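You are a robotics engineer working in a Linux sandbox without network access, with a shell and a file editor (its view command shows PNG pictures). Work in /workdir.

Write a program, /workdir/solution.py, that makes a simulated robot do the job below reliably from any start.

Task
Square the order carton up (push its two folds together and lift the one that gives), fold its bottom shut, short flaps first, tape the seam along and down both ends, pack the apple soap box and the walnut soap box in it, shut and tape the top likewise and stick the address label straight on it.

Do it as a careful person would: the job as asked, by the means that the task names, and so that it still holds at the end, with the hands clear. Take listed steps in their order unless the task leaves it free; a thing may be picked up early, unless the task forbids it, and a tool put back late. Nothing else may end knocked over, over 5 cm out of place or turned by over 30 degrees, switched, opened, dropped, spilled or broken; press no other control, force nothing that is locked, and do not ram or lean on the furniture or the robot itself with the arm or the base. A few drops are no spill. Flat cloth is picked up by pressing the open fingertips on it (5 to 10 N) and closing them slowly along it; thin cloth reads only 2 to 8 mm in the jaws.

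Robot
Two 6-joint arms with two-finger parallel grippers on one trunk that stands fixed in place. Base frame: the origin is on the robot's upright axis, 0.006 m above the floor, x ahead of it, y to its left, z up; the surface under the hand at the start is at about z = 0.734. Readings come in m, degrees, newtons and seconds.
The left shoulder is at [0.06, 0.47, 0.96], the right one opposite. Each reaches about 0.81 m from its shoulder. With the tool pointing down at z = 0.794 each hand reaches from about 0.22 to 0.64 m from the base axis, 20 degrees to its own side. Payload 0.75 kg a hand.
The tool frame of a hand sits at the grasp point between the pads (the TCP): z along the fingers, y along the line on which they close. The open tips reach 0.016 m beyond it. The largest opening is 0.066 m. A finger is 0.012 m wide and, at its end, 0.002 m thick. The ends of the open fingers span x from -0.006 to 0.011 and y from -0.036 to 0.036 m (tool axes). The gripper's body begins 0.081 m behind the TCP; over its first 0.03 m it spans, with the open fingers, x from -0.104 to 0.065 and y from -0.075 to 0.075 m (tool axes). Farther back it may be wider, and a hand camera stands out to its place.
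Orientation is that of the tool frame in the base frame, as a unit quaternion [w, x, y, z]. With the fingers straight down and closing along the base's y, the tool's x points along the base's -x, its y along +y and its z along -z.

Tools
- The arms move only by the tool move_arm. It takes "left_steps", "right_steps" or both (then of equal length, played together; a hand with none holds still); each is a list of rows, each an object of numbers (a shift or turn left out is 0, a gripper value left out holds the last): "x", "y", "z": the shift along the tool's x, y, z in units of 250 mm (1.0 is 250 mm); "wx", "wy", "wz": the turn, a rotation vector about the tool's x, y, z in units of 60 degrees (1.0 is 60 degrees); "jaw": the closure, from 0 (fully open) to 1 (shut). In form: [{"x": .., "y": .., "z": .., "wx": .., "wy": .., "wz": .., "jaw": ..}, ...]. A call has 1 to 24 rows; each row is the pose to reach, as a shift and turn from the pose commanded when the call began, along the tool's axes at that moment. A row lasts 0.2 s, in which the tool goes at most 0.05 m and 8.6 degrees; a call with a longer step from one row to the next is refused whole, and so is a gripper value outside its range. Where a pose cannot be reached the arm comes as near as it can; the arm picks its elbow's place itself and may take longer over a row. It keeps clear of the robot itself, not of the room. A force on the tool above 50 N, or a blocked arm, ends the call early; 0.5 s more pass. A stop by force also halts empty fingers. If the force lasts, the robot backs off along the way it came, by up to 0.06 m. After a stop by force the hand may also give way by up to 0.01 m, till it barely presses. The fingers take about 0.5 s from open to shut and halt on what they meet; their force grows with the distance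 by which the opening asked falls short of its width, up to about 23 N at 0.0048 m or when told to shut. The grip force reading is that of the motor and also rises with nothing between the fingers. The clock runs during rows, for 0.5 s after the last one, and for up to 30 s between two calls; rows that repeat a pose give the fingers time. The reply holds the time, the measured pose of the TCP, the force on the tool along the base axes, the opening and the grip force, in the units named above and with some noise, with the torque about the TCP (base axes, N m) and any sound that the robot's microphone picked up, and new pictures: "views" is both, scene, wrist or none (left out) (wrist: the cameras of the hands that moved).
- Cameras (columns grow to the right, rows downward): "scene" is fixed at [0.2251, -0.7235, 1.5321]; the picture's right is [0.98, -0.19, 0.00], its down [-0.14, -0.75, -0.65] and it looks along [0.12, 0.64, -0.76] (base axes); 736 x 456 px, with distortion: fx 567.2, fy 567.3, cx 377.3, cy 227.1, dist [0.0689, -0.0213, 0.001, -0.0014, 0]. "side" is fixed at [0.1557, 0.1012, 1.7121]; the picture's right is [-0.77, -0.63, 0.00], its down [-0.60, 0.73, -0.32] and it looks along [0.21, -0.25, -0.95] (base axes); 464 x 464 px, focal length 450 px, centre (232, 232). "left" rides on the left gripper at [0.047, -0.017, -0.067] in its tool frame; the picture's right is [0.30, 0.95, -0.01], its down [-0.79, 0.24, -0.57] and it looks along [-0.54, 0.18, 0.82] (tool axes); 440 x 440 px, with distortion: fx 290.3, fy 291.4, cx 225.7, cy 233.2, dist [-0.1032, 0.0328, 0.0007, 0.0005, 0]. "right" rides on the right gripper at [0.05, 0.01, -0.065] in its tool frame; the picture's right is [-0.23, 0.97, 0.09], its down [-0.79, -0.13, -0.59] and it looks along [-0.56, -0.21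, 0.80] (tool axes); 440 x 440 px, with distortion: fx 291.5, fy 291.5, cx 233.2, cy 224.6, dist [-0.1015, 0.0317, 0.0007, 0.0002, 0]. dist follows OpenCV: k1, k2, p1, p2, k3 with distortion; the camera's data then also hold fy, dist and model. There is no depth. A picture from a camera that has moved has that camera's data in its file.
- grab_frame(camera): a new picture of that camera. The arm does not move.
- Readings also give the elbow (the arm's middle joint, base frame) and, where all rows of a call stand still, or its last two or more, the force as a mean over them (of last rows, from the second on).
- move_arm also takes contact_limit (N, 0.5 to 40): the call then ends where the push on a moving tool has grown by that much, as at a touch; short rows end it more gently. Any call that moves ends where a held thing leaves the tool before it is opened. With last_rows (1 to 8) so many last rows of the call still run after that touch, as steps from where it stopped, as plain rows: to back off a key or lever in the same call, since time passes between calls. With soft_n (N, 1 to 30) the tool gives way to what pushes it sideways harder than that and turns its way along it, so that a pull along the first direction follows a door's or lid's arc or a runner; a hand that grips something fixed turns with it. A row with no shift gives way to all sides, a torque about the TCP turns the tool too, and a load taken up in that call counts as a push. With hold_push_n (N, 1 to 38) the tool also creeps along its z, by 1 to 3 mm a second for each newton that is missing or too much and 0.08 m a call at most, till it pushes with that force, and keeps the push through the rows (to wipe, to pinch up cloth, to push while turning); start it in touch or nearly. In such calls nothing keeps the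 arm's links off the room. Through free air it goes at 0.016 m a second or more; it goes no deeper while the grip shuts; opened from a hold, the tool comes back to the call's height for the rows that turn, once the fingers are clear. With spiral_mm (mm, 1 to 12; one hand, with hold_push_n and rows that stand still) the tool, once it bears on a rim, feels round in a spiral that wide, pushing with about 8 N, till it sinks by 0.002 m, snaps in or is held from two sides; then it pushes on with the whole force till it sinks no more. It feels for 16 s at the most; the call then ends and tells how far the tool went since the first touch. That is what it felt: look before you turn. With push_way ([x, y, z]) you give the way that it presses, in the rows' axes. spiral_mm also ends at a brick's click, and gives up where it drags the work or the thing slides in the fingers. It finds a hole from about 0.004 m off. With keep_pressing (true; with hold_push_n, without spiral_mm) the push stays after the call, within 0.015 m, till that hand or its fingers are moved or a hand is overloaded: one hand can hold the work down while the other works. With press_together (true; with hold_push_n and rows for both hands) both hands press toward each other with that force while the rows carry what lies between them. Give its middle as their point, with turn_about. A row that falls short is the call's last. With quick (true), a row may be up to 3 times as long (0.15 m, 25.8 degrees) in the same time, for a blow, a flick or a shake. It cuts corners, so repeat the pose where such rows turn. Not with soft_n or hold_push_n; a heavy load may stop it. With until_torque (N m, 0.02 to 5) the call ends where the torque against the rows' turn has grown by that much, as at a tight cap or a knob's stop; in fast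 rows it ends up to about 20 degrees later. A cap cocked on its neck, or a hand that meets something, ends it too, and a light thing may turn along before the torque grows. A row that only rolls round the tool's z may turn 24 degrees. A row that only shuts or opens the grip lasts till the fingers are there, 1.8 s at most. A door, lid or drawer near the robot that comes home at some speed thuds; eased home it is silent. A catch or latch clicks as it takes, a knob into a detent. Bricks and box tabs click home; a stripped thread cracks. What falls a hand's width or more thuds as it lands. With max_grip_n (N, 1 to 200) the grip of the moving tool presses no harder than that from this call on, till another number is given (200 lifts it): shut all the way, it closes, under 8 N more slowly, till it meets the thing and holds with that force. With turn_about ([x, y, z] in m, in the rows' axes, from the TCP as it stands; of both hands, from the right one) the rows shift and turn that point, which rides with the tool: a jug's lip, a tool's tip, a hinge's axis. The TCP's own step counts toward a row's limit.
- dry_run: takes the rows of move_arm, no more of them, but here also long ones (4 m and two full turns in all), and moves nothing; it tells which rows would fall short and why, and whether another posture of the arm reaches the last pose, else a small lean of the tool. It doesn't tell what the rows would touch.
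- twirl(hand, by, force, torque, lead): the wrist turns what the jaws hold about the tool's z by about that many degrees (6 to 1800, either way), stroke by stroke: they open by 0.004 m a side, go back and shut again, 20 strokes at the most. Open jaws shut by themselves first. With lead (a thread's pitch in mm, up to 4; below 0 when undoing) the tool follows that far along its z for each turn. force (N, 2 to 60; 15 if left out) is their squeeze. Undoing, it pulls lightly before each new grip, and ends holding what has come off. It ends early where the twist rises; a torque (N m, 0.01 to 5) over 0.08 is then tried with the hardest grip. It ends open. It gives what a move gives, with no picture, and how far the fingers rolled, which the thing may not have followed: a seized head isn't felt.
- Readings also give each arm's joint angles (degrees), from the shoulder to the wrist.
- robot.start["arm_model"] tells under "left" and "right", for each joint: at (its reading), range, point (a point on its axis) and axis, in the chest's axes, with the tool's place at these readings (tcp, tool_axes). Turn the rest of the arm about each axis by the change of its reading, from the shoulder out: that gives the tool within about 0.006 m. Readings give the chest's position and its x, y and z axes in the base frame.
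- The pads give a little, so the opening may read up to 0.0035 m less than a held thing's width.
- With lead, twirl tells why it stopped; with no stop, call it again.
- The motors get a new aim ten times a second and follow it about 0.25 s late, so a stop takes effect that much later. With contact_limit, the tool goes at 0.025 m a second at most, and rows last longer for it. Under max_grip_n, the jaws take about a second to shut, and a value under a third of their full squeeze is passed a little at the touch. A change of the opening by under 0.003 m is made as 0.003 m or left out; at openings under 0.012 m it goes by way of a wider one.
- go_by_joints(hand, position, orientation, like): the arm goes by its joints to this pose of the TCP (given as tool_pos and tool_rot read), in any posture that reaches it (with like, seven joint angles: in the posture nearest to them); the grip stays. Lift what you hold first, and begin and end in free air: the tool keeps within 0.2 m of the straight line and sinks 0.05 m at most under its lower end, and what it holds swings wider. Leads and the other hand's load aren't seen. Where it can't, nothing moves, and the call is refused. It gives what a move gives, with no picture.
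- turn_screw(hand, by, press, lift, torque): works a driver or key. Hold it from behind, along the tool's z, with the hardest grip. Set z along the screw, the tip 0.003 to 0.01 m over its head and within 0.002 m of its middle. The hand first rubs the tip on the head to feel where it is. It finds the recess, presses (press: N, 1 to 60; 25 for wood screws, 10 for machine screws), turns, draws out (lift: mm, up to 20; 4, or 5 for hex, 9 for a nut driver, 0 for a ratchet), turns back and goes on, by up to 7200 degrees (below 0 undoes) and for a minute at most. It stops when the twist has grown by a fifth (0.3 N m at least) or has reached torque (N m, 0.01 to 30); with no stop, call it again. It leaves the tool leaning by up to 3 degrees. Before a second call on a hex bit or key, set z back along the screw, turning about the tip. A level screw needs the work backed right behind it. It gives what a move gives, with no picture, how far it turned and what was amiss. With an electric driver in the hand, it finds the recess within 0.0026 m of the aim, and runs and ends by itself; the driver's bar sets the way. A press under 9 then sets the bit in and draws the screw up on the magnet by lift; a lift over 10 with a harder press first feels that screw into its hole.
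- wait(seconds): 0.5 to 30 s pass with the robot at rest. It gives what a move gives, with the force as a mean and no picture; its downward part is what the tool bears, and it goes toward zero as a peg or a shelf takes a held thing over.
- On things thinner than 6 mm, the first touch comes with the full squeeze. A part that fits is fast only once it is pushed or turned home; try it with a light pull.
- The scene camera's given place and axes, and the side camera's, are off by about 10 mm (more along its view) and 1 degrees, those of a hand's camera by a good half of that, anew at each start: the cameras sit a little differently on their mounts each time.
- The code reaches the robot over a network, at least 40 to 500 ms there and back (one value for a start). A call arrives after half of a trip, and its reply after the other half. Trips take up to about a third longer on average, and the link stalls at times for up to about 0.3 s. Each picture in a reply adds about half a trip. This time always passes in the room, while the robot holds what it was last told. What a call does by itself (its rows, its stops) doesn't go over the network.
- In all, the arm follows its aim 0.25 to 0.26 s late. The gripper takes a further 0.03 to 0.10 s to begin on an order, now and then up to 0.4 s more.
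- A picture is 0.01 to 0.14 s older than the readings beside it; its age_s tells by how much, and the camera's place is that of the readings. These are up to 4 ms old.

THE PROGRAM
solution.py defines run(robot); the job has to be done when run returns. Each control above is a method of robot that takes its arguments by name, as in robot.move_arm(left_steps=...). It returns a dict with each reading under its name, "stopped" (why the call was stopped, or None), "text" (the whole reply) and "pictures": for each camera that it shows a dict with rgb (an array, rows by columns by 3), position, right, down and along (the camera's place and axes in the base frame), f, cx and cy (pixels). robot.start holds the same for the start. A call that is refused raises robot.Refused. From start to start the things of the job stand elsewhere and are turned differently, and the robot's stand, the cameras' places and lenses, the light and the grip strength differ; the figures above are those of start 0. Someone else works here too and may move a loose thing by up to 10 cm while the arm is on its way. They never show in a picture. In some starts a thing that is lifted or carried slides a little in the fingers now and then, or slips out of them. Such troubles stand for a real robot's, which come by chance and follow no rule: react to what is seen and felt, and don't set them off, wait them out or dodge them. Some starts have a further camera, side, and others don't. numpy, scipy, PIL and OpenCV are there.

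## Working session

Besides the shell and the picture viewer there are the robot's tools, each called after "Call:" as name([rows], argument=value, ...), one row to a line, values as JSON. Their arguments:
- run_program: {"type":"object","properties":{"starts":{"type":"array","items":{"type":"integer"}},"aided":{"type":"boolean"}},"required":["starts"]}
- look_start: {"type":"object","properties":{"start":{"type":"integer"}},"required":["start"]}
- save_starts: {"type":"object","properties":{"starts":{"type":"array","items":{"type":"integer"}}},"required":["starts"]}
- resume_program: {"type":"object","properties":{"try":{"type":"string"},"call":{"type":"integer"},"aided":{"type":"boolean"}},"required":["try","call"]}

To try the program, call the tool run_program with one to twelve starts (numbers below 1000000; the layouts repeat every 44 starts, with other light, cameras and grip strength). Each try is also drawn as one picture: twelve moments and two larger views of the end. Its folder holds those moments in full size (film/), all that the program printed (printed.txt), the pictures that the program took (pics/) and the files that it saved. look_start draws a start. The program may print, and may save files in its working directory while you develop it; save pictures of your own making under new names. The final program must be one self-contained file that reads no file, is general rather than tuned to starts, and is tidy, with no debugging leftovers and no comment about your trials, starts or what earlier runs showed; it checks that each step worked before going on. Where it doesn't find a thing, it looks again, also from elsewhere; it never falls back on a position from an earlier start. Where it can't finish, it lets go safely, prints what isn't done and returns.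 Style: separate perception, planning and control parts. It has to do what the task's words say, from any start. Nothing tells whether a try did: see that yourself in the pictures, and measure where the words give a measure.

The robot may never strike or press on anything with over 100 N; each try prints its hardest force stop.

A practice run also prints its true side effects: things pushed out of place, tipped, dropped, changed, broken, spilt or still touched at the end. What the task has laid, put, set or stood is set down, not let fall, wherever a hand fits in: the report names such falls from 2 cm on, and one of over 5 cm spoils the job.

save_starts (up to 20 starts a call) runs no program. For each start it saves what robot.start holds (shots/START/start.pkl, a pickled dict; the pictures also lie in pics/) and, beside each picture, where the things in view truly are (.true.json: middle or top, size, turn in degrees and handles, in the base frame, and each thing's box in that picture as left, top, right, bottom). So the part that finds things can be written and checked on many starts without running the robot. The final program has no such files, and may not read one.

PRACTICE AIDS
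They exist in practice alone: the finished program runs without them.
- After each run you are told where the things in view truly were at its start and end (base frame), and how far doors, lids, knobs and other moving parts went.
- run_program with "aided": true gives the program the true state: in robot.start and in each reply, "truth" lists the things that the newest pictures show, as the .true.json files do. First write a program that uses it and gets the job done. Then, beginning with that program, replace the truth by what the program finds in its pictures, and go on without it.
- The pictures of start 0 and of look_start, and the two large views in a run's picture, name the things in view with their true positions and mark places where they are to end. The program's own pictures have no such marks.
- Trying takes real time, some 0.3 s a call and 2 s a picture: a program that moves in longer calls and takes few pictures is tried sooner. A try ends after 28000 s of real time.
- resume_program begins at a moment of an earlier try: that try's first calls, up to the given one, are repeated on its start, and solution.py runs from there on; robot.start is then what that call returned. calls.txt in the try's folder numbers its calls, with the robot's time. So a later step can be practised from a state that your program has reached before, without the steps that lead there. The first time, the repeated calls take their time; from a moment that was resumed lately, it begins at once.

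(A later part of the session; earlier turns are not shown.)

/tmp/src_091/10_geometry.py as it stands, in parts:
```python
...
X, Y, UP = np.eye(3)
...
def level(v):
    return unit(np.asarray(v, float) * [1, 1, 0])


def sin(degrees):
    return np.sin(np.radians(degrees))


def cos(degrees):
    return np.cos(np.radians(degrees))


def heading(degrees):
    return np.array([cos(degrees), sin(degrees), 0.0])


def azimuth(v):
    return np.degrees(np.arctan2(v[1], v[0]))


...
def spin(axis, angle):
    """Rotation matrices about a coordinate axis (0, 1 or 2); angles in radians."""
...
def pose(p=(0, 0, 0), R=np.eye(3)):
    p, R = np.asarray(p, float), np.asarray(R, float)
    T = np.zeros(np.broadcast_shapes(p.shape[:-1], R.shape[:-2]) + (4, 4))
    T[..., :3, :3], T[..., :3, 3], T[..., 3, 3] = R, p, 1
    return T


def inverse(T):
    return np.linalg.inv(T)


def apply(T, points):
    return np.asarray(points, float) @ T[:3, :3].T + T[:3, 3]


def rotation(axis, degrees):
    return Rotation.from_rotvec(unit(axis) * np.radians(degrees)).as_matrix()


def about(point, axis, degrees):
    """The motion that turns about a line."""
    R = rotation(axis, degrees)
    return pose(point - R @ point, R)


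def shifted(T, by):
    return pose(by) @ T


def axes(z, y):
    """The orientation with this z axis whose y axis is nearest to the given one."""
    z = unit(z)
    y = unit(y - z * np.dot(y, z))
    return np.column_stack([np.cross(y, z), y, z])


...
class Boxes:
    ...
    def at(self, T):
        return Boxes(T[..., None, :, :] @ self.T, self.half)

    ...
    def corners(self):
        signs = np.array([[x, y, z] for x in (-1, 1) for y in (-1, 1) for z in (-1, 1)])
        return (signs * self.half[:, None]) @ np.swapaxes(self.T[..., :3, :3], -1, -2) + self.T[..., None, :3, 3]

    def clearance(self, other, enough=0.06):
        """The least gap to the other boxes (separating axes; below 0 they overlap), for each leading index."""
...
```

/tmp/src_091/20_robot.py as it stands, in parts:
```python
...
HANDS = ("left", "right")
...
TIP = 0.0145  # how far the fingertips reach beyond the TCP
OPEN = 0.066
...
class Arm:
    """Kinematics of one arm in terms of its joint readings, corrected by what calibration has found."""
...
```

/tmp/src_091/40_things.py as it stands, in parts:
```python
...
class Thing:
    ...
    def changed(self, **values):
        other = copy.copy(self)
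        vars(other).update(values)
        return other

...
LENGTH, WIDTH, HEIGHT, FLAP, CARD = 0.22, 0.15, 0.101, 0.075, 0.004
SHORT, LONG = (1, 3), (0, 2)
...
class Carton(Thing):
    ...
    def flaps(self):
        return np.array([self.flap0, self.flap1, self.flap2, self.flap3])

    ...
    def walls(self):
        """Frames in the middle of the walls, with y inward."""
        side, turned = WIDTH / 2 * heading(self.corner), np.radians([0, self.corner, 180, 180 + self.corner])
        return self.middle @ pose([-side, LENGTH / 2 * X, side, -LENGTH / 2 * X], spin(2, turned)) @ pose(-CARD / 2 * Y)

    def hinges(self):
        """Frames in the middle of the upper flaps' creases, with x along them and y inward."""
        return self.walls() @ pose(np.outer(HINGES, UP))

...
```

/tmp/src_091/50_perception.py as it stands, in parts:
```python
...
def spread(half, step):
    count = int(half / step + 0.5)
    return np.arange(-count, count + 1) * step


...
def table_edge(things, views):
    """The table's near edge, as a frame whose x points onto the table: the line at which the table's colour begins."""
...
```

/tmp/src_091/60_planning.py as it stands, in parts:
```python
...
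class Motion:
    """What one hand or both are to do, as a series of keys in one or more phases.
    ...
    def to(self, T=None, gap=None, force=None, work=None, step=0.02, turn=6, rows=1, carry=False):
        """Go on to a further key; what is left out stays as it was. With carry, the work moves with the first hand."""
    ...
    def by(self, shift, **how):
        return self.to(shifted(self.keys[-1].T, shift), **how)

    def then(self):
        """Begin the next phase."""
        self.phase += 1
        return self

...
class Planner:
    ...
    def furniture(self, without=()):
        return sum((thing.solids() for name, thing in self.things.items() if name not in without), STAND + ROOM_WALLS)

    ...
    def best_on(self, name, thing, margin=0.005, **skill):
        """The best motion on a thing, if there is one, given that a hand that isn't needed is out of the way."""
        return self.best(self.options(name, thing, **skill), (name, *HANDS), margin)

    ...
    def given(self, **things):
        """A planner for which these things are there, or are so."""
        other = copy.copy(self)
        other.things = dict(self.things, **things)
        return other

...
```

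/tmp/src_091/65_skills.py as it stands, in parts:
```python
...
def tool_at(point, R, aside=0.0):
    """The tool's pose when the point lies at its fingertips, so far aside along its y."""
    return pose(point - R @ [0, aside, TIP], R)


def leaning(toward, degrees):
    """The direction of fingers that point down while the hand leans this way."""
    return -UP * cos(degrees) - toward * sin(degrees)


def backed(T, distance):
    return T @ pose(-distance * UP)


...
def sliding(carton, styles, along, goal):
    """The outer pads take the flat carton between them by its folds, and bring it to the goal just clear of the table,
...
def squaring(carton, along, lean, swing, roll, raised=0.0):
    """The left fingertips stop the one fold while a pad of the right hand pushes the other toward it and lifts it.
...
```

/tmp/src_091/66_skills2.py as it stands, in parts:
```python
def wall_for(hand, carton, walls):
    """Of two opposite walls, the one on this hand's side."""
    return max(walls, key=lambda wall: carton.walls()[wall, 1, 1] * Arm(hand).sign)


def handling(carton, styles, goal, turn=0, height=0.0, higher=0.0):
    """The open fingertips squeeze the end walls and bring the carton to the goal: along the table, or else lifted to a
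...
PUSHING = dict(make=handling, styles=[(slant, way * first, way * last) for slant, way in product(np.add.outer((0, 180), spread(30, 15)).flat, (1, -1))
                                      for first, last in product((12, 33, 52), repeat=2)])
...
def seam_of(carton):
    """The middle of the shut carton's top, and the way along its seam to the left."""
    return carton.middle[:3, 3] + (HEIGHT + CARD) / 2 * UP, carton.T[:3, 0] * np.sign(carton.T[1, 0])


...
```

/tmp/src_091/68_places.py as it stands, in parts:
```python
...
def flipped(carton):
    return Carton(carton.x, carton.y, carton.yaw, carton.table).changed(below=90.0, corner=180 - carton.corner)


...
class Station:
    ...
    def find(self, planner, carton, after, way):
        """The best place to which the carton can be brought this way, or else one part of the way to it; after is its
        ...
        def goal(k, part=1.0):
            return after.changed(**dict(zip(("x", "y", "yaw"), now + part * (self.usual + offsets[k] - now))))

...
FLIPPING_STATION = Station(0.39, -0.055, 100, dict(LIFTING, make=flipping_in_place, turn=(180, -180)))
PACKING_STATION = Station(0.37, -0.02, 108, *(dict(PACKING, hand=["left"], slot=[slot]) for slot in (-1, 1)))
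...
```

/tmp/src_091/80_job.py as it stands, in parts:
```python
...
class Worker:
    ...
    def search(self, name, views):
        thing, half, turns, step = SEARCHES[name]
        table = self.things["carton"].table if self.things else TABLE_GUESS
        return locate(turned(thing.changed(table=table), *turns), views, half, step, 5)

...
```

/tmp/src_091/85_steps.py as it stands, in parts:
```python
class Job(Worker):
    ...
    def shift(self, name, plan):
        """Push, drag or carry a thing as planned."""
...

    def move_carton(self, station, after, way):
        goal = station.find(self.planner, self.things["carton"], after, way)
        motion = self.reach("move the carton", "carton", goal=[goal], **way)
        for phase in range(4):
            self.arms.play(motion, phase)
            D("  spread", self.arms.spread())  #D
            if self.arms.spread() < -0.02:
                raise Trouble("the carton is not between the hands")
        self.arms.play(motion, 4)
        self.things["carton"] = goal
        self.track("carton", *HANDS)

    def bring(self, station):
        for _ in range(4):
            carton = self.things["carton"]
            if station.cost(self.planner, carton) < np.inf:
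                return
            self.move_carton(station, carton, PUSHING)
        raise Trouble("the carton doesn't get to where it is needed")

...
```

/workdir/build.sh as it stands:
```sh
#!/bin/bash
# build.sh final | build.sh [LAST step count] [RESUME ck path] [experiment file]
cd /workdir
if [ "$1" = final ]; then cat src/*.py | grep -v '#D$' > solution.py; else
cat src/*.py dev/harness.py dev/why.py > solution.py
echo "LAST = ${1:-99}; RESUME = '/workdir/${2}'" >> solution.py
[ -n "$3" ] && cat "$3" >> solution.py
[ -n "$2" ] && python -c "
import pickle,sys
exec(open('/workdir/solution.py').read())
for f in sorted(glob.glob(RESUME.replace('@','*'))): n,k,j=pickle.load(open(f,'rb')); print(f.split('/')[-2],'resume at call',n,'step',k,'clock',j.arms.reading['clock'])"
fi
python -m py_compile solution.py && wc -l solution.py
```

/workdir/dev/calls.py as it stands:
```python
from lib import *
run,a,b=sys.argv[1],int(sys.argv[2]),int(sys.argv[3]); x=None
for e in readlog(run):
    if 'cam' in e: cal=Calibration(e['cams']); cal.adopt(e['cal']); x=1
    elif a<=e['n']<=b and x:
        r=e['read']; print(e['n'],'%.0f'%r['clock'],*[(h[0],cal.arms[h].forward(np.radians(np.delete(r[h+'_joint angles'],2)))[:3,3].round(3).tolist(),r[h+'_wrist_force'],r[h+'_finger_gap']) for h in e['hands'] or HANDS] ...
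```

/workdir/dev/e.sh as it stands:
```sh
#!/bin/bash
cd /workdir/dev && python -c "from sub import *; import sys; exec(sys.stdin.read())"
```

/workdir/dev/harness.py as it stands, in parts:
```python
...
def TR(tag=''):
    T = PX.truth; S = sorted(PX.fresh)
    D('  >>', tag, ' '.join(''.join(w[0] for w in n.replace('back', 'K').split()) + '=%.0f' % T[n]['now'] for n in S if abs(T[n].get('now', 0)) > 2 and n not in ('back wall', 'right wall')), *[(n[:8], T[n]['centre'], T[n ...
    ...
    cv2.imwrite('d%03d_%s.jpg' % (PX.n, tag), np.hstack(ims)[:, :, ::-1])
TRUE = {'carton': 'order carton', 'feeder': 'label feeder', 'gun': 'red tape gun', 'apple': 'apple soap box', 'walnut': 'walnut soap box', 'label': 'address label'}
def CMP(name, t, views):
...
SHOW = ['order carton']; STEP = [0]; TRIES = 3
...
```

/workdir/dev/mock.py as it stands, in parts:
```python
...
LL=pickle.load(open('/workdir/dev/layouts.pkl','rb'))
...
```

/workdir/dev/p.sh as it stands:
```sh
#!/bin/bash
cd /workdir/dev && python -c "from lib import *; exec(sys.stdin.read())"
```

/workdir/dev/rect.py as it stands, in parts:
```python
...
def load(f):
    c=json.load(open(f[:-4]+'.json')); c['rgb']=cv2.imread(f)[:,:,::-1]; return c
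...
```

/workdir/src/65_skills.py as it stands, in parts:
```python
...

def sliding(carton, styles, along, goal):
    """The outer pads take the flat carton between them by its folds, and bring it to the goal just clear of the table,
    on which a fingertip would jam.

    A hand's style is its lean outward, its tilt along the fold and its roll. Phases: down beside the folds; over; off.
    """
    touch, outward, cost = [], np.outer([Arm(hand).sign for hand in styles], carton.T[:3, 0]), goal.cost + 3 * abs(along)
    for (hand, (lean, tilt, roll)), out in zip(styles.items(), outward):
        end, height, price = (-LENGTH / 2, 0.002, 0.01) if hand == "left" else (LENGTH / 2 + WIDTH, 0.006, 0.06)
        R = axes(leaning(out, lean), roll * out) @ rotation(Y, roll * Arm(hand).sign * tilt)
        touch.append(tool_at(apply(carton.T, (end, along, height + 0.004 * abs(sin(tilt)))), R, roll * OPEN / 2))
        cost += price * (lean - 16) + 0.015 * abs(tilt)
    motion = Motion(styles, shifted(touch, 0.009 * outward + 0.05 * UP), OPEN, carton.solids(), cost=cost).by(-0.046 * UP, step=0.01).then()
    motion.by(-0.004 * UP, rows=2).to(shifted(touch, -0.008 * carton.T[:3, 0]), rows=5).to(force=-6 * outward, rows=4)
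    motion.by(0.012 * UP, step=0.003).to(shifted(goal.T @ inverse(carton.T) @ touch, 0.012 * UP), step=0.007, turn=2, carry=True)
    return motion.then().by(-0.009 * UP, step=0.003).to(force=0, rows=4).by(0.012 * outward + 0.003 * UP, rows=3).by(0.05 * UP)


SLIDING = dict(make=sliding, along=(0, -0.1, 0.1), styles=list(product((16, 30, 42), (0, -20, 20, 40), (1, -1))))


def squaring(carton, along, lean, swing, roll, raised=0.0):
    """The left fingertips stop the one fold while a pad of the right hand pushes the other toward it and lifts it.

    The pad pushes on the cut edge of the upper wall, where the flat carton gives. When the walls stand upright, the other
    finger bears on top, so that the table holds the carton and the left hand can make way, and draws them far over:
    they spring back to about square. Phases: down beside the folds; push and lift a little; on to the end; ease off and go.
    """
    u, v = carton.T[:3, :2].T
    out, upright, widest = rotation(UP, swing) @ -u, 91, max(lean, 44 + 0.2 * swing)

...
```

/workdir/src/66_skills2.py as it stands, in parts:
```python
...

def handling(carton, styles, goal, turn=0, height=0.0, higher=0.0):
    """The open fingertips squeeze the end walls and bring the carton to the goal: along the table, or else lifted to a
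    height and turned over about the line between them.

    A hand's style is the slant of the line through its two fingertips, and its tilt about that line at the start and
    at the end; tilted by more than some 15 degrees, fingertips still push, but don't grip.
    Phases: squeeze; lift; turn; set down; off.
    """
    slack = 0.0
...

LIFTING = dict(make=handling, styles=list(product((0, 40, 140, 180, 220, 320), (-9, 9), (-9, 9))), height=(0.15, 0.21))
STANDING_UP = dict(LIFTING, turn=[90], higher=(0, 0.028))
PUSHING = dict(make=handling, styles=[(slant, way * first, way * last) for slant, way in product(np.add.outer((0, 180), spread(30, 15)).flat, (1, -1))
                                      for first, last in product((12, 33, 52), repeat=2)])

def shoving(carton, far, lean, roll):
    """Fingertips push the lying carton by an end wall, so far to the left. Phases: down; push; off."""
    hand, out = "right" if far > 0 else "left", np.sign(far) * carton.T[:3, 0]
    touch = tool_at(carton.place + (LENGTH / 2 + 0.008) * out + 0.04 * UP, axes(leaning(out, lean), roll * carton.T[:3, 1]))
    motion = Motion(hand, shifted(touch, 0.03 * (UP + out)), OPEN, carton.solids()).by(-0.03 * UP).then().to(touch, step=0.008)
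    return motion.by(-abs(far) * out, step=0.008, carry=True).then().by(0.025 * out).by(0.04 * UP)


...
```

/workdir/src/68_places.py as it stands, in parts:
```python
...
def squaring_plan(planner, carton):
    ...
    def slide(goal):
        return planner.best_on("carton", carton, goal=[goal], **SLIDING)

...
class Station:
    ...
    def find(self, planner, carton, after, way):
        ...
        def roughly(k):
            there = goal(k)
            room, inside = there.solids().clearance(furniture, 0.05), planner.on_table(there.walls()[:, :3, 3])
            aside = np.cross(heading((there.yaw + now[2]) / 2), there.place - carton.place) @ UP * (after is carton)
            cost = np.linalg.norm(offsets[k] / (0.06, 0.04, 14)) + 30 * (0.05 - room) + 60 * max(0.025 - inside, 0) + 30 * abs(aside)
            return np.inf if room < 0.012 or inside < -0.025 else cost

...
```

```bash
cd /workdir && dev/e.sh <<'EOF'
cut(65,'def sliding(','def squaring(','''def sliding(carton, styles, along, goal):
    """The outer pads take the carton between them: by its folds while it is flat, else high on its end walls. They bring
    it to the goal just clear of the table, on which a fingertip would jam.

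    A hand's style is its lean outward, its tilt along the edge and its roll. Phases: down beside the edges; over; off.
    """
    flat, ahead = isinstance(carton, LyingCarton), seam_of(carton)[1]
    touch, outward, cost = [], np.outer([-Arm(hand).sign for hand in styles], ahead), goal.cost + 3 * abs(along)
    for (hand, (lean, tilt, roll)), out in zip(styles.items(), outward):
        if flat:
            end, height, price = (-LENGTH / 2, 0.002, 0.01) if hand == "left" else (LENGTH / 2 + WIDTH, 0.006, 0.06)
            spot, normal = apply(carton.T, (end, along, height + 0.004 * abs(sin(tilt)))), out * cos(lean) - UP * sin(lean)
        else:
            spot, normal, price = apply(carton.hinges()[wall_for(hand, carton, SHORT)], (along, -CARD / 2, -0.014)), out, 0.01
        R = rotation(normal, Arm(hand).sign * tilt) @ axes(leaning(out, lean), roll * out)
        touch.append(tool_at(spot, R, roll * OPEN / 2))
        cost += price * (lean - 16) + 0.015 * abs(tilt)
    above = 0.05 if flat else 0.05 + 0.06 * cos(carton.flaps[list(SHORT)].min())
    motion = Motion(styles, shifted(touch, (0.009 if flat else 0.013) * outward + above * UP), OPEN, carton.solids(), cost=cost)
    motion.by((0.004 - above) * UP, step=0.01).then().by(-0.004 * UP, rows=2).to(shifted(touch, 0.008 * flat * ahead), rows=5)
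    motion.to(force=(-6 if flat else -8) * outward, rows=4).by(0.012 * UP, step=0.003)
    motion.to(shifted(goal.T @ inverse(carton.T) @ touch, 0.012 * UP), step=0.007, turn=2, carry=True).then()
    return motion.by(-0.009 * UP, step=0.003).to(force=0, rows=4).by(0.012 * outward + 0.003 * UP, rows=3).by(above * UP)


SLIDING_FLAT = dict(make=sliding, along=(0, -0.1, 0.1), styles=list(product((16, 30, 42), (0, -20, 20, 40), (1, -1))))
SLIDING = dict(make=sliding, along=[0], styles=list(product((22, 33), (0, -15, 15, -30, 30), (1, -1))))


''')
sub(68,'goal=[goal], **SLIDING)','goal=[goal], **SLIDING_FLAT)')
cut(66,'def handling(','LIFTING =','''def handling(carton, styles, goal, turn, height, higher=0.0):
    """The open fingertips squeeze the end walls, lift the carton to a height, turn it over about the line between them
    and set it down at the goal.

    A hand's style is the slant of the line through its two fingertips, and its tilt about that line at the start and
    at the end; tilted by more than some 15 degrees, fingertips don't grip. Phases: squeeze; lift; turn; set down; off.
    """
    slack = 0.0
    if isinstance(carton, LyingCarton):  # the squeeze brings leaning walls upright
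        slack, carton = 0.8 * WIDTH * abs(cos(carton.corner)), carton.changed(corner=90)
    middle, place, axis, solids, grips = carton.middle[:3, 3], goal.middle[:3, 3], seam_of(carton)[1], carton.solids(), []
    wanted = (0.1 + goal.table - np.array([middle[2], place[2]])).clip(0, (0.018, 0.012))
    for hand, (slant, *tilts) in styles.items():  # off the middle of the wall, where the hand would be too near the table
        raised = (wanted + (0, higher * (1 - 0.5 * abs(sin(slant))))) @ [UP, UP @ rotation(axis, turn)]
        wall = shifted(carton.walls()[wall_for(hand, carton, SHORT)], raised)
        grips.append((wall @ pose(-0.004 * Y, spin(1, np.radians(slant)) @ axes(Y, X)), tilts))
    swivel = azimuth(seam_of(goal)[1]) - azimuth(axis)

    def key(part, above=0.0, clear=0.0, high=0.0):
        turned_over = about(middle, UP, part * swivel) @ about(middle, axis, part * turn)
        lift = carton.table + max(above - solids.at(turned_over).corners()[..., 2].min(), high - middle[2])
        moved, T = shifted(turned_over, part * (place - middle) * [1, 1, 0] + lift * UP), []
        for grip, tilts in grips:
            tilt = np.interp(part, (0, 1), tilts)
            T.append(moved @ backed(backed(grip, clear + 0.007 * abs(sin(tilt))) @ pose(R=spin(1, np.radians(tilt))), TIP))
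        return dict(T=T, force=[(moved @ grip)[:3, 2] * (0 if clear else 12) for grip, _ in grips], work=solids.at(moved))

    cost = goal.cost + height + 10 * higher + sum(0.05 + 0.3 * abs(sin(slant)) for slant, _, _ in styles.values())
    motion = Motion(styles, gap=0.056, **key(0, clear=0.025 + slack), cost=cost)
    motion.to(**key(0, clear=0.003), step=0.01).to(**key(0), rows=6).to(rows=2).then().to(**key(0, 0.025), step=0.005).then()
    for part in np.linspace(0, 1, abs(turn) // 20 + 3):
        motion.to(**key(part, 0.025, high=height), step=0.01, turn=4)
    motion.then().to(**key(1, 0.025), step=0.01).to(**key(1, 0.001), step=0.004).then()
    return motion.to(**key(1, clear=0.002), rows=6).to(**key(1, clear=0.025), step=0.012)


''')
cut(66,'PUSHING = dict','\n\ndef shoving','')
cut(68,'            aside = np.cross(','            return np.inf if room','''            cost = np.linalg.norm(offsets[k] / (0.06, 0.04, 14)) + 30 * (0.05 - room) + 60 * max(0.025 - inside, 0)
''')
sub(85,'''            self.move_carton(station, carton, PUSHING)
''','''            goal = station.find(self.planner, carton, carton, SLIDING)
            self.shift("carton", self.planner.best_on("carton", carton, goal=[goal], **SLIDING))
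            D("slid", goal.place[:2], goal.yaw, "err", (self.things["carton"].place - goal.place)[:2] * 1e3, self.things["carton"].yaw - goal.yaw)  #D
''')
s=open('/workdir/src/85_steps.py').read().replace('move_carton','turn_carton').replace('"move the carton"','"turn the carton"'); open('/workdir/src/85_steps.py','w').write(s)
EOF
grep -n "PUSHING" src/*.py dev/*.py | cut -c1-120; cd dev; ls /tmp/mock_*_3.pkl | wc -l; time G='slid|the carton \[' python mock.py 3 16 0 9 18 10
```

```text
40
 0 470s cpu20 turn the carton [{left: (140, 9, 9), right: (40, -9, -9)}, 0.21, 90, 0.028] 3.34 | move the carton [{left: (22, 0, 1), right: (22, 0, -1)}, 0] 1.21 | slid [ 0.37 -0.12] 146.0 err [-2.16  4.24] 0.33 | move the carton [{left: (22, 0, -1), right: (22, 0, -1)}, 0] 1.31 | slid [ 0.32 -0.13] 92.0 err [ 4.12 -4.09] 0.76 | TROUBLE 7 no place to work on the carton
 9 835s cpu34 turn the carton [{left: (0, -9, -9), right: (0, -9, -9)}, 0.21, 90, 0] 1.71 | move the carton [{left: (22, 0, 1), right: (22, 0, -1)}, 0] 0.64 | slid [ 0.42 -0.1 ] 138.0 err [ 0.94 -1.28] -0.51 | move the carton [{left: (22, 0, -1), right: (22, 0, -1)}, 0] 0.98 | slid [ 0.34 -0.06] 100.0 err [-2.54  0.3 ] 0.91 | turn the carton [{left: (320, -9, 9), right: (0, -9, 9)}, 0.21, -180] 1.99 | reach into the carton [left, -1, 1, 6, 15] 1.76 | reach into the carton [left, 1, 1, 6, 0] 1.32 | move the carton [{left: (22, 0, 1), right: (22, 0, -1)}, 0] 0.68 | slid [ 0.42 -0.1 ] 138.0 err [ 2.17 -3.01] -0.99 | lay the label on the carton [left, -1, 40] 0.28
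18 877s cpu33 turn the carton [{left: (180, 9, 9), right: (320, 9, -9)}, 0.21, 90, 0] 1.64 | move the carton [{left: (22, 0, 1), right: (33, 0, -1)}, 0] 0.74 | slid [ 0.39 -0.12] 146.0 err [-0.69 -6.92] 1.87 | move the carton [{left: (22, 0, -1), right: (22, 0, -1)}, 0] 0.97 | slid [ 0.32 -0.08] 92.0 err [ 2.12 -3.89] -1.35 | turn the carton [{left: (320, -9, 9), right: (40, -9, 9)}, 0.21, -180] 2.59 | reach into the carton [left, -1, 1, 6, 15] 1.6 | reach into the carton [left, 1, 1, 6, 0] 1.24 | move the carton [{left: (22, 0, 1), right: (22, -15, -1)}, 0] 0.93 | slid [ 0.39 -0.12] 138.0 err [-5.09  0.22] 0.08 | lay the label on the carton [left, -1, 50] 0.82
10 866s cpu32 turn the carton [{left: (220, -9, -9), right: (0, -9, -9)}, 0.21, 90, 0] 1.71 | move the carton [{left: (22, 0, 1), right: (22, 0, -1)}, 0] 0.64 | slid [ 0.42 -0.1 ] 138.0 err [6.61 2.31] -0.56 | move the carton [{left: (22, 0, -1), right: (22, 15, -1)}, 0] 1.1 | slid [ 0.36 -0.08] 100.0 err [-1.33 -3.63] -1.62 | turn the carton [{left: (320, -9, 9), right: (0, -9, 9)}, 0.21, -180] 2.01 | reach into the carton [left, -1, 1, 6, 15] 1.74 | reach into the carton [left, 1, 1, 6, 0] 1.28 | move the carton [{left: (22, 0, 1), right: (22, 0, -1)}, 0] 0.68 | slid [ 0.42 -0.1 ] 138.0 err [-2.08 -0.59] 0.32 | lay the label on the carton [left, -1, 40] 0.26
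real	1m5.937s
user	1m57.927s
sys	0m0.468s
```

```bash
cd /workdir && cat dev/plan.py | cut -c1-200 | head -20; dev/p.sh <<'EOF'
from mock import *
import __main__; __main__.MJob=MJob
j=pickle.load(open('/tmp/fail_0.pkl','rb')); c=j.things['carton']; P=j.planner
print({n:(round(t.x,3),round(t.y,3),round(t.yaw)) for n,t in j.things.items()}, P.table_edge[0,3])
def m(st,c,azs,xs,ys):
    print('    ',*['az%d'%a+' '*(len(xs)-4) for a in azs], 'x',xs[0],xs[-1])
    for y in ys: print('%5.2f'%y,*[''.join((lambda v:'.' if v==np.inf else str(min(9,int(v))))(st.cost(P,g) if g.solids().clearance(P.furniture(['carton']),.05)>.012 else np.inf) for x in xs for g in [c.changed(x=x,y=y,yaw=a)]) for a in azs])
xs=np.arange(.28,.48,.02)
m(FLIPPING_STATION,c,(76,84,92,100,108,116),xs,np.arange(-.02,-.22,-.02))
m(PACKING_STATION,flipped(c),(76,84,92,100,108,116),xs,np.arange(.06,-.16,-.02))
EOF
```

```text
from lib import *
def plan(things,size=330,extra=(),tag=''):
    im=np.full((size*2//3,size,3),255,np.uint8); sc=size/1.25
    px=lambda P:np.int32(np.c_[(.52-P[:,1])*sc,(.85-P[:,0])*sc]*8)
    cols=dict(carton=(220,170,110),apple=(0,180,0),walnut=(150,0,200),gun=(230,0,0),feeder=(90,90,90),leaflet=(190,190,190),stand=(200,220,255))
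    for n,b in [('stand',STAND)]+[(n,t.solids()) for n,t in things.items()]:
        for c in b.corners().reshape(-1,8,3): h=cv2.convexHull(px(c)); cv2.fillConvexPoly(im,h,cols.get(n,(0,0,0)),cv2.LINE_AA,3)
    for b in extra:
        for c in b.corners().reshape(-1,8,3): cv2.polylines(im,[cv2.convexHull(px(c))],True,(0,0,255),1,cv2.LINE_AA,3)
    for h in HANDS: cv2.circle(im,tuple(px(Arm(h).shoulder[None])[0]),int(.6*sc*8),(0,150,150),1,cv2.LINE_AA,3)
    cv2.rectangle(im,(0,0),(size-1,size*2//3-1),(0,0,0)); cv2.putText(im,str(tag),(3,15),0,.5,(0,0,0)); return im
if __name__=='__main__':
    LL=pickle.load(open('/workdir/dev/layouts.pkl','rb'))
    grid([plan({n:SEARCHES[n][0].changed(**dict(zip(('x','y','yaw','table'),LL[s][n]))) for n in SEARCHES},250,tag=s) for s in range(40)],7)
{'carton': (np.float64(0.319), np.float64(-0.134), 93), 'leaflet': (np.float64(0.705), np.float64(-0.227), -89), 'feeder': (0.47, 0.039, -102), 'apple': (np.float64(0.478), np.float64(0.311), -1), 'walnut': (np.float64(0.324), np.float64(0.311), -100), 'gun': (np.float64(0.372), np.float64(-0.69), -52)} 0.18442835318542164
     az76       az84       az92       az100       az108       az116       x 0.28 0.4600000000000002
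-0.02 .......... .......... .......... .......... .......... ..........
-0.04 .......... .......... .......... .......... .......... ..........
-0.06 .......... .......... .......... .......... .......... ..........
-0.08 .......... .......... .......... .......... .......... ..........
-0.10 .......... .......... .......... .......... .......... ..........
-0.12 .......... .......... .23....... .......... .......... ..........
-0.14 .......... .......... .22....... ...3...... .......... ..........
-0.16 .......... .......... .22....... ...22..... .....2.... ..........
-0.18 .......... .......... .22....... ...2...... .....2.... ..........
-0.20 .......... .......... .2........ ...2...... .....2.... .......2..
     az76       az84       az92       az100       az108       az116       x 0.28 0.4600000000000002
 0.06 .......... .......... .......... .......... .......... ..........
 0.04 .......... .......... .......... .......... .......... ..........
 0.02 .......... .......... .......... .......... .......... ..........
-0.00 .......... .......... .......... .......... .......... ..........
-0.02 .......... .......... .......... .......... .......... ..........
-0.04 .......... .......... .......... .......... .......... ..........
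-0.06 .......... .......... .......... .......... .......... ..........
-0.08 .......... .......... .......... .......... .......... ..........
-0.10 .......... .......... .......... .......... .......... ..........
-0.12 .......... .......... .......... .......... .......... ..........
-0.14 .......... .......... .......... .......... .......... ..........
```

```bash
cd /workdir && cat > dev/maps.py <<'EOF'
from mock import *
import __main__; __main__.MJob=MJob
def m(P,st,c,azs,xs,ys):
    print('     ',*[('az%d'%a).ljust(len(xs)) for a in azs], 'x %.2f-%.2f'%(xs[0],xs[-1]))
    for y in ys:
        row=[''.join((lambda v:'.' if v==np.inf else str(min(9,int(v))))(st.cost(P,g)) if g.solids().clearance(P.furniture(['carton']),.05)>.012 else '#' for x in xs for g in [c.changed(x=x,y=y,yaw=a)]) for a in azs]
        if re.search(r'\d',''.join(row)): print('%5.2f'%y,*row)
EOF
dev/p.sh <<'EOF'
from maps import *
print(sorted((round(float(np.hypot(L['feeder'][0]-.37,L['feeder'][1]+.02)),2),s,round(L['feeder'][0],2),round(L['feeder'][1],2),round(L['feeder'][2])) for s,L in (LL.items() if isinstance(LL,dict) else enumerate(LL)))[:12])
j=pickle.load(open('/tmp/fail_0.pkl','rb')); c=j.things['carton']; P=j.planner
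xs=np.arange(.28,.44,.015)
for by,t in (((.04,0),0),((0,.04),0),((.03,.03),0),((.03,.03),20)):
    print(by,t); Q=P.given(feeder=P.things['feeder'].moved(by,t))
    m(Q,PACKING_STATION,flipped(c),(76,84,92,100,108,116),xs,np.arange(.06,-.12,-.02))
EOF
```

```text
[(0.12, 0, 0.47, 0.04, -102), (0.16, 18, 0.49, 0.08, -66), (0.19, 7, 0.53, 0.08, -55), (0.19, 9, 0.54, 0.07, -118), (0.19, 10, 0.53, 0.08, -114), (0.2, 6, 0.54, 0.1, -94), (0.2, 16, 0.56, 0.05, -100), (0.2, 19, 0.51, 0.12, -99), (0.2, 20, 0.55, 0.07, -111), (0.21, 5, 0.47, 0.16, -87), (0.21, 14, np.float64(0.58), np.float64(-0.0), -83), (0.22, 23, 0.58, 0.07, -93)]
(0.04, 0) 0
      az76        az84        az92        az100       az108       az116       x 0.28-0.43
 0.06 ###2####### ##22####### #222####### ##2######## ########### ###########
 0.04 ###2####### ##22####### #222####### ##2######## ########### ###########
 0.02 ########### ##22####### #222####### ##22####### ########### ###########
-0.00 ########### ##22####### #222####### ##22####### ###3####### ###########
-0.02 ########### ##22####### #222####### ##22####### ###3####### ###########
-0.04 ########### ##2######## #222####### ##33####### ###33###### ####3######
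-0.06 ########### ##2######## #333####### ##333###### ###34###### ####4.#####
-0.08 ########### ##3######## #33.####### ##444###### ###...##### ####..#####
-0.10 ###4####### ##.4.###### #...####### ##...###### ###...##### ####...####
(0, 0.04) 0
      az76        az84        az92        az100       az108       az116       x 0.28-0.43
-0.08 ###3####### ########### #33######## ##44####### ###.####### ####.######
-0.10 ###44....## ##.4....### #....###### ##...###### ###...##### ####...####
(0.03, 0.03) 0
      az76        az84        az92        az100       az108       az116       x 0.28-0.43
 0.06 ########### ##2######## #22######## ##2######## ########### ###########
 0.04 ########### ##2######## #22######## ##2######## ########### ###########
 0.02 ########### ##2######## #22######## ##2######## ########### ###########
-0.00 ########### ##2######## #22######## ##22####### ###3####### ###########
-0.02 ########### ##2######## #22######## ##22####### ###3####### ####3######
-0.04 ########### ##2######## #22######## ##33####### ###33###### ####3######
-0.06 ###2####### ########### #33######## ##33####### ###34###### ####4.#####
-0.08 ###3####### ##33####### #33..###### ##444###### ###...##### ####...####
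-0.10 ###44....## ##.4..##### #....###### ##....##### ###....#### ####....###
(0.03, 0.03) 20
      az76        az84        az92        az100       az108       az116       x 0.28-0.43
 0.06 ########### ##2######## #22######## ##2######## ########### ###########
 0.04 ########### ##2######## #22######## ##22####### ########### ###########
 0.02 ########### ##2######## #22######## ##22####### ###3####### ###########
-0.00 ########### ##2######## #22######## ##22####### ###3####### ###########
-0.02 ########### ##2######## #222####### ##22####### ###33###### ####3######
-0.04 ########### ##2######## #222####### ##333###### ###33###### ####3######
-0.06 ########### ##2######## #333####### ##333###### ###34###### ####4.#####
-0.08 ########### ##3######## #33.####### ##444###### ###...##### ####...####
-0.10 ###44###### ##.4..##### #...####### ##...###### ###...##### ####...####
```

```bash
cd /workdir && dev/e.sh <<'EOF'
cut(65,'def sliding(','def squaring(','''def sliding(thing, styles, along, gap, squeeze, goal):
    """The outer pads take a wide thing between them by its sides, and bring it to the goal just clear of the table, on
    which a fingertip would jam.

    A hand's style is its lean outward, its tilt along the side and its roll. Phases: down beside it; over; off.
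    """
    flat, spots = isinstance(thing, LyingCarton), dict(zip(HANDS, thing.sides() + along * thing.T[:3, 1]))
    leftward, above = level(spots["left"] - spots["right"]), max(0.05, 0.02 + (thing.solids().corners() - spots["left"])[..., 2].max())
    touch, outward, cost = [], np.outer([-Arm(hand).sign for hand in styles], leftward), goal.cost + 3 * abs(along)
    for (hand, (lean, tilt, roll)), out in zip(styles.items(), outward):
        R = rotation(out * cos(lean) - UP * sin(lean) if flat else out, Arm(hand).sign * tilt) @ axes(leaning(out, lean), roll * out)
        touch.append(tool_at(spots[hand] + 0.004 * abs(sin(tilt)) * UP, R, roll * gap / 2))
        cost += (0.06 if flat and hand == "right" else 0.01) * (lean - 16) + 0.015 * abs(tilt)
    motion = Motion(styles, shifted(touch, (0.009 if flat else 0.013) * outward + above * UP), gap, thing.solids(), cost=cost)
    motion.by((0.004 - above) * UP, step=0.01).then().by(-0.004 * UP, rows=2).to(shifted(touch, 0.008 * flat * leftward), rows=5)
    motion.to(force=-squeeze * outward, rows=4).by(0.012 * UP, step=0.003)
    motion.to(shifted(goal.T @ inverse(thing.T) @ touch, 0.012 * UP), step=0.007, turn=2, carry=True).then()
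    return motion.by(-0.009 * UP, step=0.003).to(force=0, rows=4).by(0.012 * outward + 0.003 * UP, rows=3).by(above * UP)


SLIDING = dict(make=sliding, along=[0], gap=[OPEN], squeeze=[8], styles=list(product((22, 33), spread(30, 15), (1, -1))))
SLIDING_FLAT = dict(SLIDING, along=(0, -0.1, 0.1), squeeze=[6], styles=list(product((16, 30, 42), (0, -20, 20, 40), (1, -1))))
SLIDING_FEEDER = dict(SLIDING, gap=[0.05], squeeze=[12], styles=list(product((38, 48), spread(30, 15), (1, -1))))


''')
sub(40,'''    def solids(self):
        walls = self.walls()
''','''    def sides(self):
        """Where the left and the right pad take it to slide it."""
        return apply(self.middle, np.outer((1, -1), (LENGTH / 2 + CARD) * X) + 0.032 * UP)

    def solids(self):
        walls = self.walls()
''')
sub(40,'''@ pose(WIDTH / 2 * heading(self.corner))

''','''@ pose(WIDTH / 2 * heading(self.corner))

    def sides(self):
        return apply(self.T, [(-LENGTH / 2, 0, 0.002), (LENGTH / 2 + WIDTH, 0, 0.006)])

''')
sub(40,'''    def patches(self):
        """On its grey top''','''    def sides(self):
        return apply(self.T, [(-0.0595, 0.005, 0.052), (0.0595, 0.005, 0.052)])

    def patches(self):
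        """On its grey top''')
EOF
cat > /tmp/exp.py <<'EOF'
def experiment(job):
    SHOW[:] = ['label feeder', 'address label']
    f = job.things['feeder']
    plan = job.planner.best_on('feeder', f, goal=[f.moved(0.04 * heading(a)).changed(cost=abs(a - 20) / 50) for a in (0, 20, 40)], **SLIDING_FEEDER)
    job.shift('feeder', plan); TR()
EOF
./build.sh 0 runs/090_start44/ck_2.pkl /tmp/exp.py
```

```text
090_start44 resume at call 190 step 2 clock 432.6
2784 solution.py
```

Call:
resume_program(try="090_start44", call=190, aided=true)

```text
start 44: the program ran to its end; ended at 460 s after 16 calls; force stops 0; side effects: order label feed is still touched; picture: runs/092_start44/film.png
truly, at the start (base frame, m): order carton middle [0.43, -0.149, 0.736], turned -96.0 degrees; apple soap box middle [0.237, 0.041, 0.749], turned -89.0 degrees; order carton inside top [0.386, -0.144, 0.813], turned -96.0 degrees; walnut soap box middle [0.324, 0.032, 0.749], turned -99.0 degrees; address label middle [0.444, 0.044, 0.81], turned -102.0 degrees; order carton front bottom flap middle [0.342, -0.139, 0.736], turned to 0.0 degrees (shut 90.0, open 0.0); order carton left bottom flap middle [0.349, -0.105, 0.743], turned to 0.0 degrees (shut 90.0, open 0.0); order carton back bottom flap middle [0.325, -0.288, 0.745], turned to 0.0 degrees (shut 90.0, open 0.0); order carton left wall middle [0.434, -0.114, 0.743], turned to 2.0 degrees (shut 90.0, open 0.0); order carton back wall middle [0.413, -0.298, 0.745], turned to 178.0 degrees (shut 90.0, open 0.0); order carton right bottom flap middle [0.325, -0.323, 0.739], turned to -0.0 degrees (shut 90.0, open 0.0); order carton right wall middle [0.409, -0.333, 0.739], turned to 2.0 degrees (shut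 90.0, open 0.0); order carton front top flap middle [0.518, -0.159, 0.736], turned to 0.0 degrees (shut 90.0, open 0.0); order carton left top flap middle [0.518, -0.124, 0.743], turned to 0.0 degrees (shut 90.0, open 0.0); order carton back top flap middle [0.501, -0.308, 0.745], turned to 0.0 degrees (shut 90.0, open 0.0); label feeder middle [0.47, 0.039, 0.772], turned -102.0 degrees
truly, at the end (base frame, m): order carton middle [0.364, -0.243, 0.736], turned -88.0 degrees; apple soap box middle [0.527, 0.356, 0.749], turned -88.0 degrees; order carton inside top [0.319, -0.244, 0.813], turned -88.0 degrees; walnut soap box middle [0.329, 0.312, 0.749], turned -99.0 degrees; address label middle [0.446, 0.049, 0.81], turned -98.0 degrees; label feeder middle [0.472, 0.045, 0.772], turned -98.0 degrees; order carton left top flap middle [0.447, -0.205, 0.743], turned to 0.0 degrees (shut 90.0, open 0.0); order carton front top flap middle [0.453, -0.24, 0.736], turned to 0.4 degrees (shut 90.0, open 0.0); order carton left wall middle [0.363, -0.208, 0.743], turned to 2.0 degrees (shut 90.0, open 0.0); carton leaflet middle [0.694, -0.238, 0.867], turned -87.0 degrees; order carton left bottom flap middle [0.278, -0.211, 0.743], turned to 0.0 degrees (shut 90.0, open 0.0); order carton front bottom flap middle [0.275, -0.246, 0.736], turned to 0.1 degrees (shut 90.0, open 0.0); order carton back top flap middle [0.458, -0.389, 0.745], turned to 0.0 degrees (shut 90.0, open 0.0); order carton back wall middle [0.369, -0.393, 0.745], turned to 178.0 degrees (shut 90.0, open 0.0)
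truly, parts that move: order carton front bottom flap turns from 90 (shut) to 0 (open) degrees: 0 at the start, 0 to 0.1 on the way, 0.1 at the end; order carton left bottom flap turns from 90 (shut) to 0 (open) degrees: 0 at the start, 0 to 0 on the way, 0 at the end; order carton back bottom flap turns from 90 (shut) to 0 (open) degrees: 0 at the start, 0 to 0 on the way, 0 at the end; order carton left wall turns from 90 (shut) to 0 (open) degrees: 2 at the start, 2 to 2 on the way, 2 at the end; order carton back wall turns from 90 (shut) to 0 (open) degrees: 178 at the start, 178 to 178 on the way, 178 at the end; order carton right bottom flap turns from 90 (shut) to 0 (open) degrees: -0 at the start, -0 to 0.4 on the way, 0.4 at the end; order carton right wall turns from 90 (shut) to 0 (open) degrees: 2 at the start, 2 to 2 on the way, 2 at the end; order carton front top flap turns from 90 (shut) to 0 (open) degrees: 0 at the start, 0 to 0.4 on the way, 0.4 at the end
FAILED in step 2 Trouble('stopped in row 5 (right hand): the arm was blocked (hand on something outside); the commanded pose is now the measured one')
clock 459 calls 206 cpu 1 MB 170
```

```bash
cd /workdir && cut -c1-220 runs/092_start44/dbg.txt | head -20; python dev/calls.py 092_start44 196 207 | cut -c1-200
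```

```text
190 433s move the feeder {'styles': {'left': (38, np.int64(0), 1), 'right': (48, np.int64(0), -1)}, 'along': 0, 'gap': 0.05, 'squeeze': 12} 1.297
196 441s   see feeder {'x': 0.466, 'y': 0.039, 'yaw': -102.5, 'table': 0.734} agr [(0.75, 15), (0.71, 101), (0.68, 99), (0.22, 125)] res 1.00 err [-4. -0. -1.] -0.5
205 458s    l [0.512 0.094 0.825] err [-5. -4.  1.] 1deg F [-6.0, 18.1, 1.5] gap 0.052
205 458s    r [ 0.514 -0.022  0.824] err [ 19. -20.  -2.] 2deg F [-12.5, -26.9, 2.3] gap 0.053
206 458s ! stopped in row 5 (right hand): the arm was blocked (hand on something outside); the commanded pose is now the measured one 
206 459s Traceback (most recent call last):
  File "solution.py", line 2720, in run
    if 'experiment' in globals(): experiment(job)
                                  ~~~~~~~~~~^^^^^
  File "solution.py", line 2784, in experiment
    job.shift('feeder', plan); TR()
    ~~~~~~~~~^^^^^^^^^^^^^^^^
  File "solution.py", line 2310, in shift
    self.arms.catch_up(plan.hands)
    ~~~~~~~~~~~~~~~~~~^^^^^^^^^^^^
  File "solution.py", line 2007, in catch_up
    self.play(self.here(hands).by((wanted - [self.pose(hand) for hand in hands])[:, :3, 3] * [1, 1, 0], step=0.008))
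    ~~~~~~~~~^^^^^^^^^^^^^^^^^^^^^^^^^^^^^^^^^^^^^^^^^^^^^^^^^^^^^^^^^^^^^^^^^^^^^^^^^^^^^^^^^^^^^^^^^^^^^^^^^^^^^^^
  File "solution.py", line 1985, in play
    self.follow(tracks)
197 444 ('l', [0.483, 0.099, 0.865], [-6.9, 4.0, 0.5], 0.0498) ('r', [0.453, -0.026, 0.865], [-5.3, -4.6, 1.6], 0.0497) 
198 445 ('l', [0.485, 0.098, 0.863], [-7.0, 4.4, 0.4], 0.0498) ('r', [0.459, -0.027, 0.865], [-3.7, -3.0, 1.7], 0.0497) 
199 446 ('l', [0.485, 0.098, 0.863], [-6.0, 3.8, 1.2], 0.0498) ('r', [0.455, -0.028, 0.863], [-0.6, 0.4, -4.7], 0.0497) 
200 447 ('l', [0.483, 0.097, 0.861], [-7.3, 3.7, 1.0], 0.0498) ('r', [0.457, -0.028, 0.865], [2.1, 1.2, -3.2], 0.0497) 
201 449 ('l', [0.481, 0.098, 0.814], [-0.3, 1.1, 2.0], 0.0498) ('r', [0.455, -0.028, 0.817], [2.2, 0.7, 1.2], 0.0497) 
202 450 ('l', [0.486, 0.097, 0.818], [-7.4, 4.2, 2.2], 0.0498) ('r', [0.457, -0.028, 0.816], [-5.9, -4.7, 2.2], 0.0497) 
203 452 ('l', [0.485, 0.099, 0.816], [9.5, -4.9, -3.3], 0.0498) ('r', [0.458, -0.028, 0.821], [6.4, 5.0, -5.3], 0.0497) 
204 452 ('l', [0.483, 0.101, 0.815], [-3.1, 1.7, 1.5], 0.0498) ('r', [0.456, -0.028, 0.819], [-4.8, -4.3, 2.7], 0.0497) 
205 458 ('l', [0.507, 0.086, 0.827], [-6.0, 18.1, 1.5], 0.0519) ('r', [0.511, -0.017, 0.825], [-12.5, -26.9, 2.3], 0.0529) 
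206 459 ('l', [0.51, 0.089, 0.827], [3.5, -0.6, -0.1], 0.0498) ('r', [0.513, -0.017, 0.824], [-3.0, -1.3, -0.2], 0.0498) stopped in row 5 (right hand): the arm was blocked (hand on 
```

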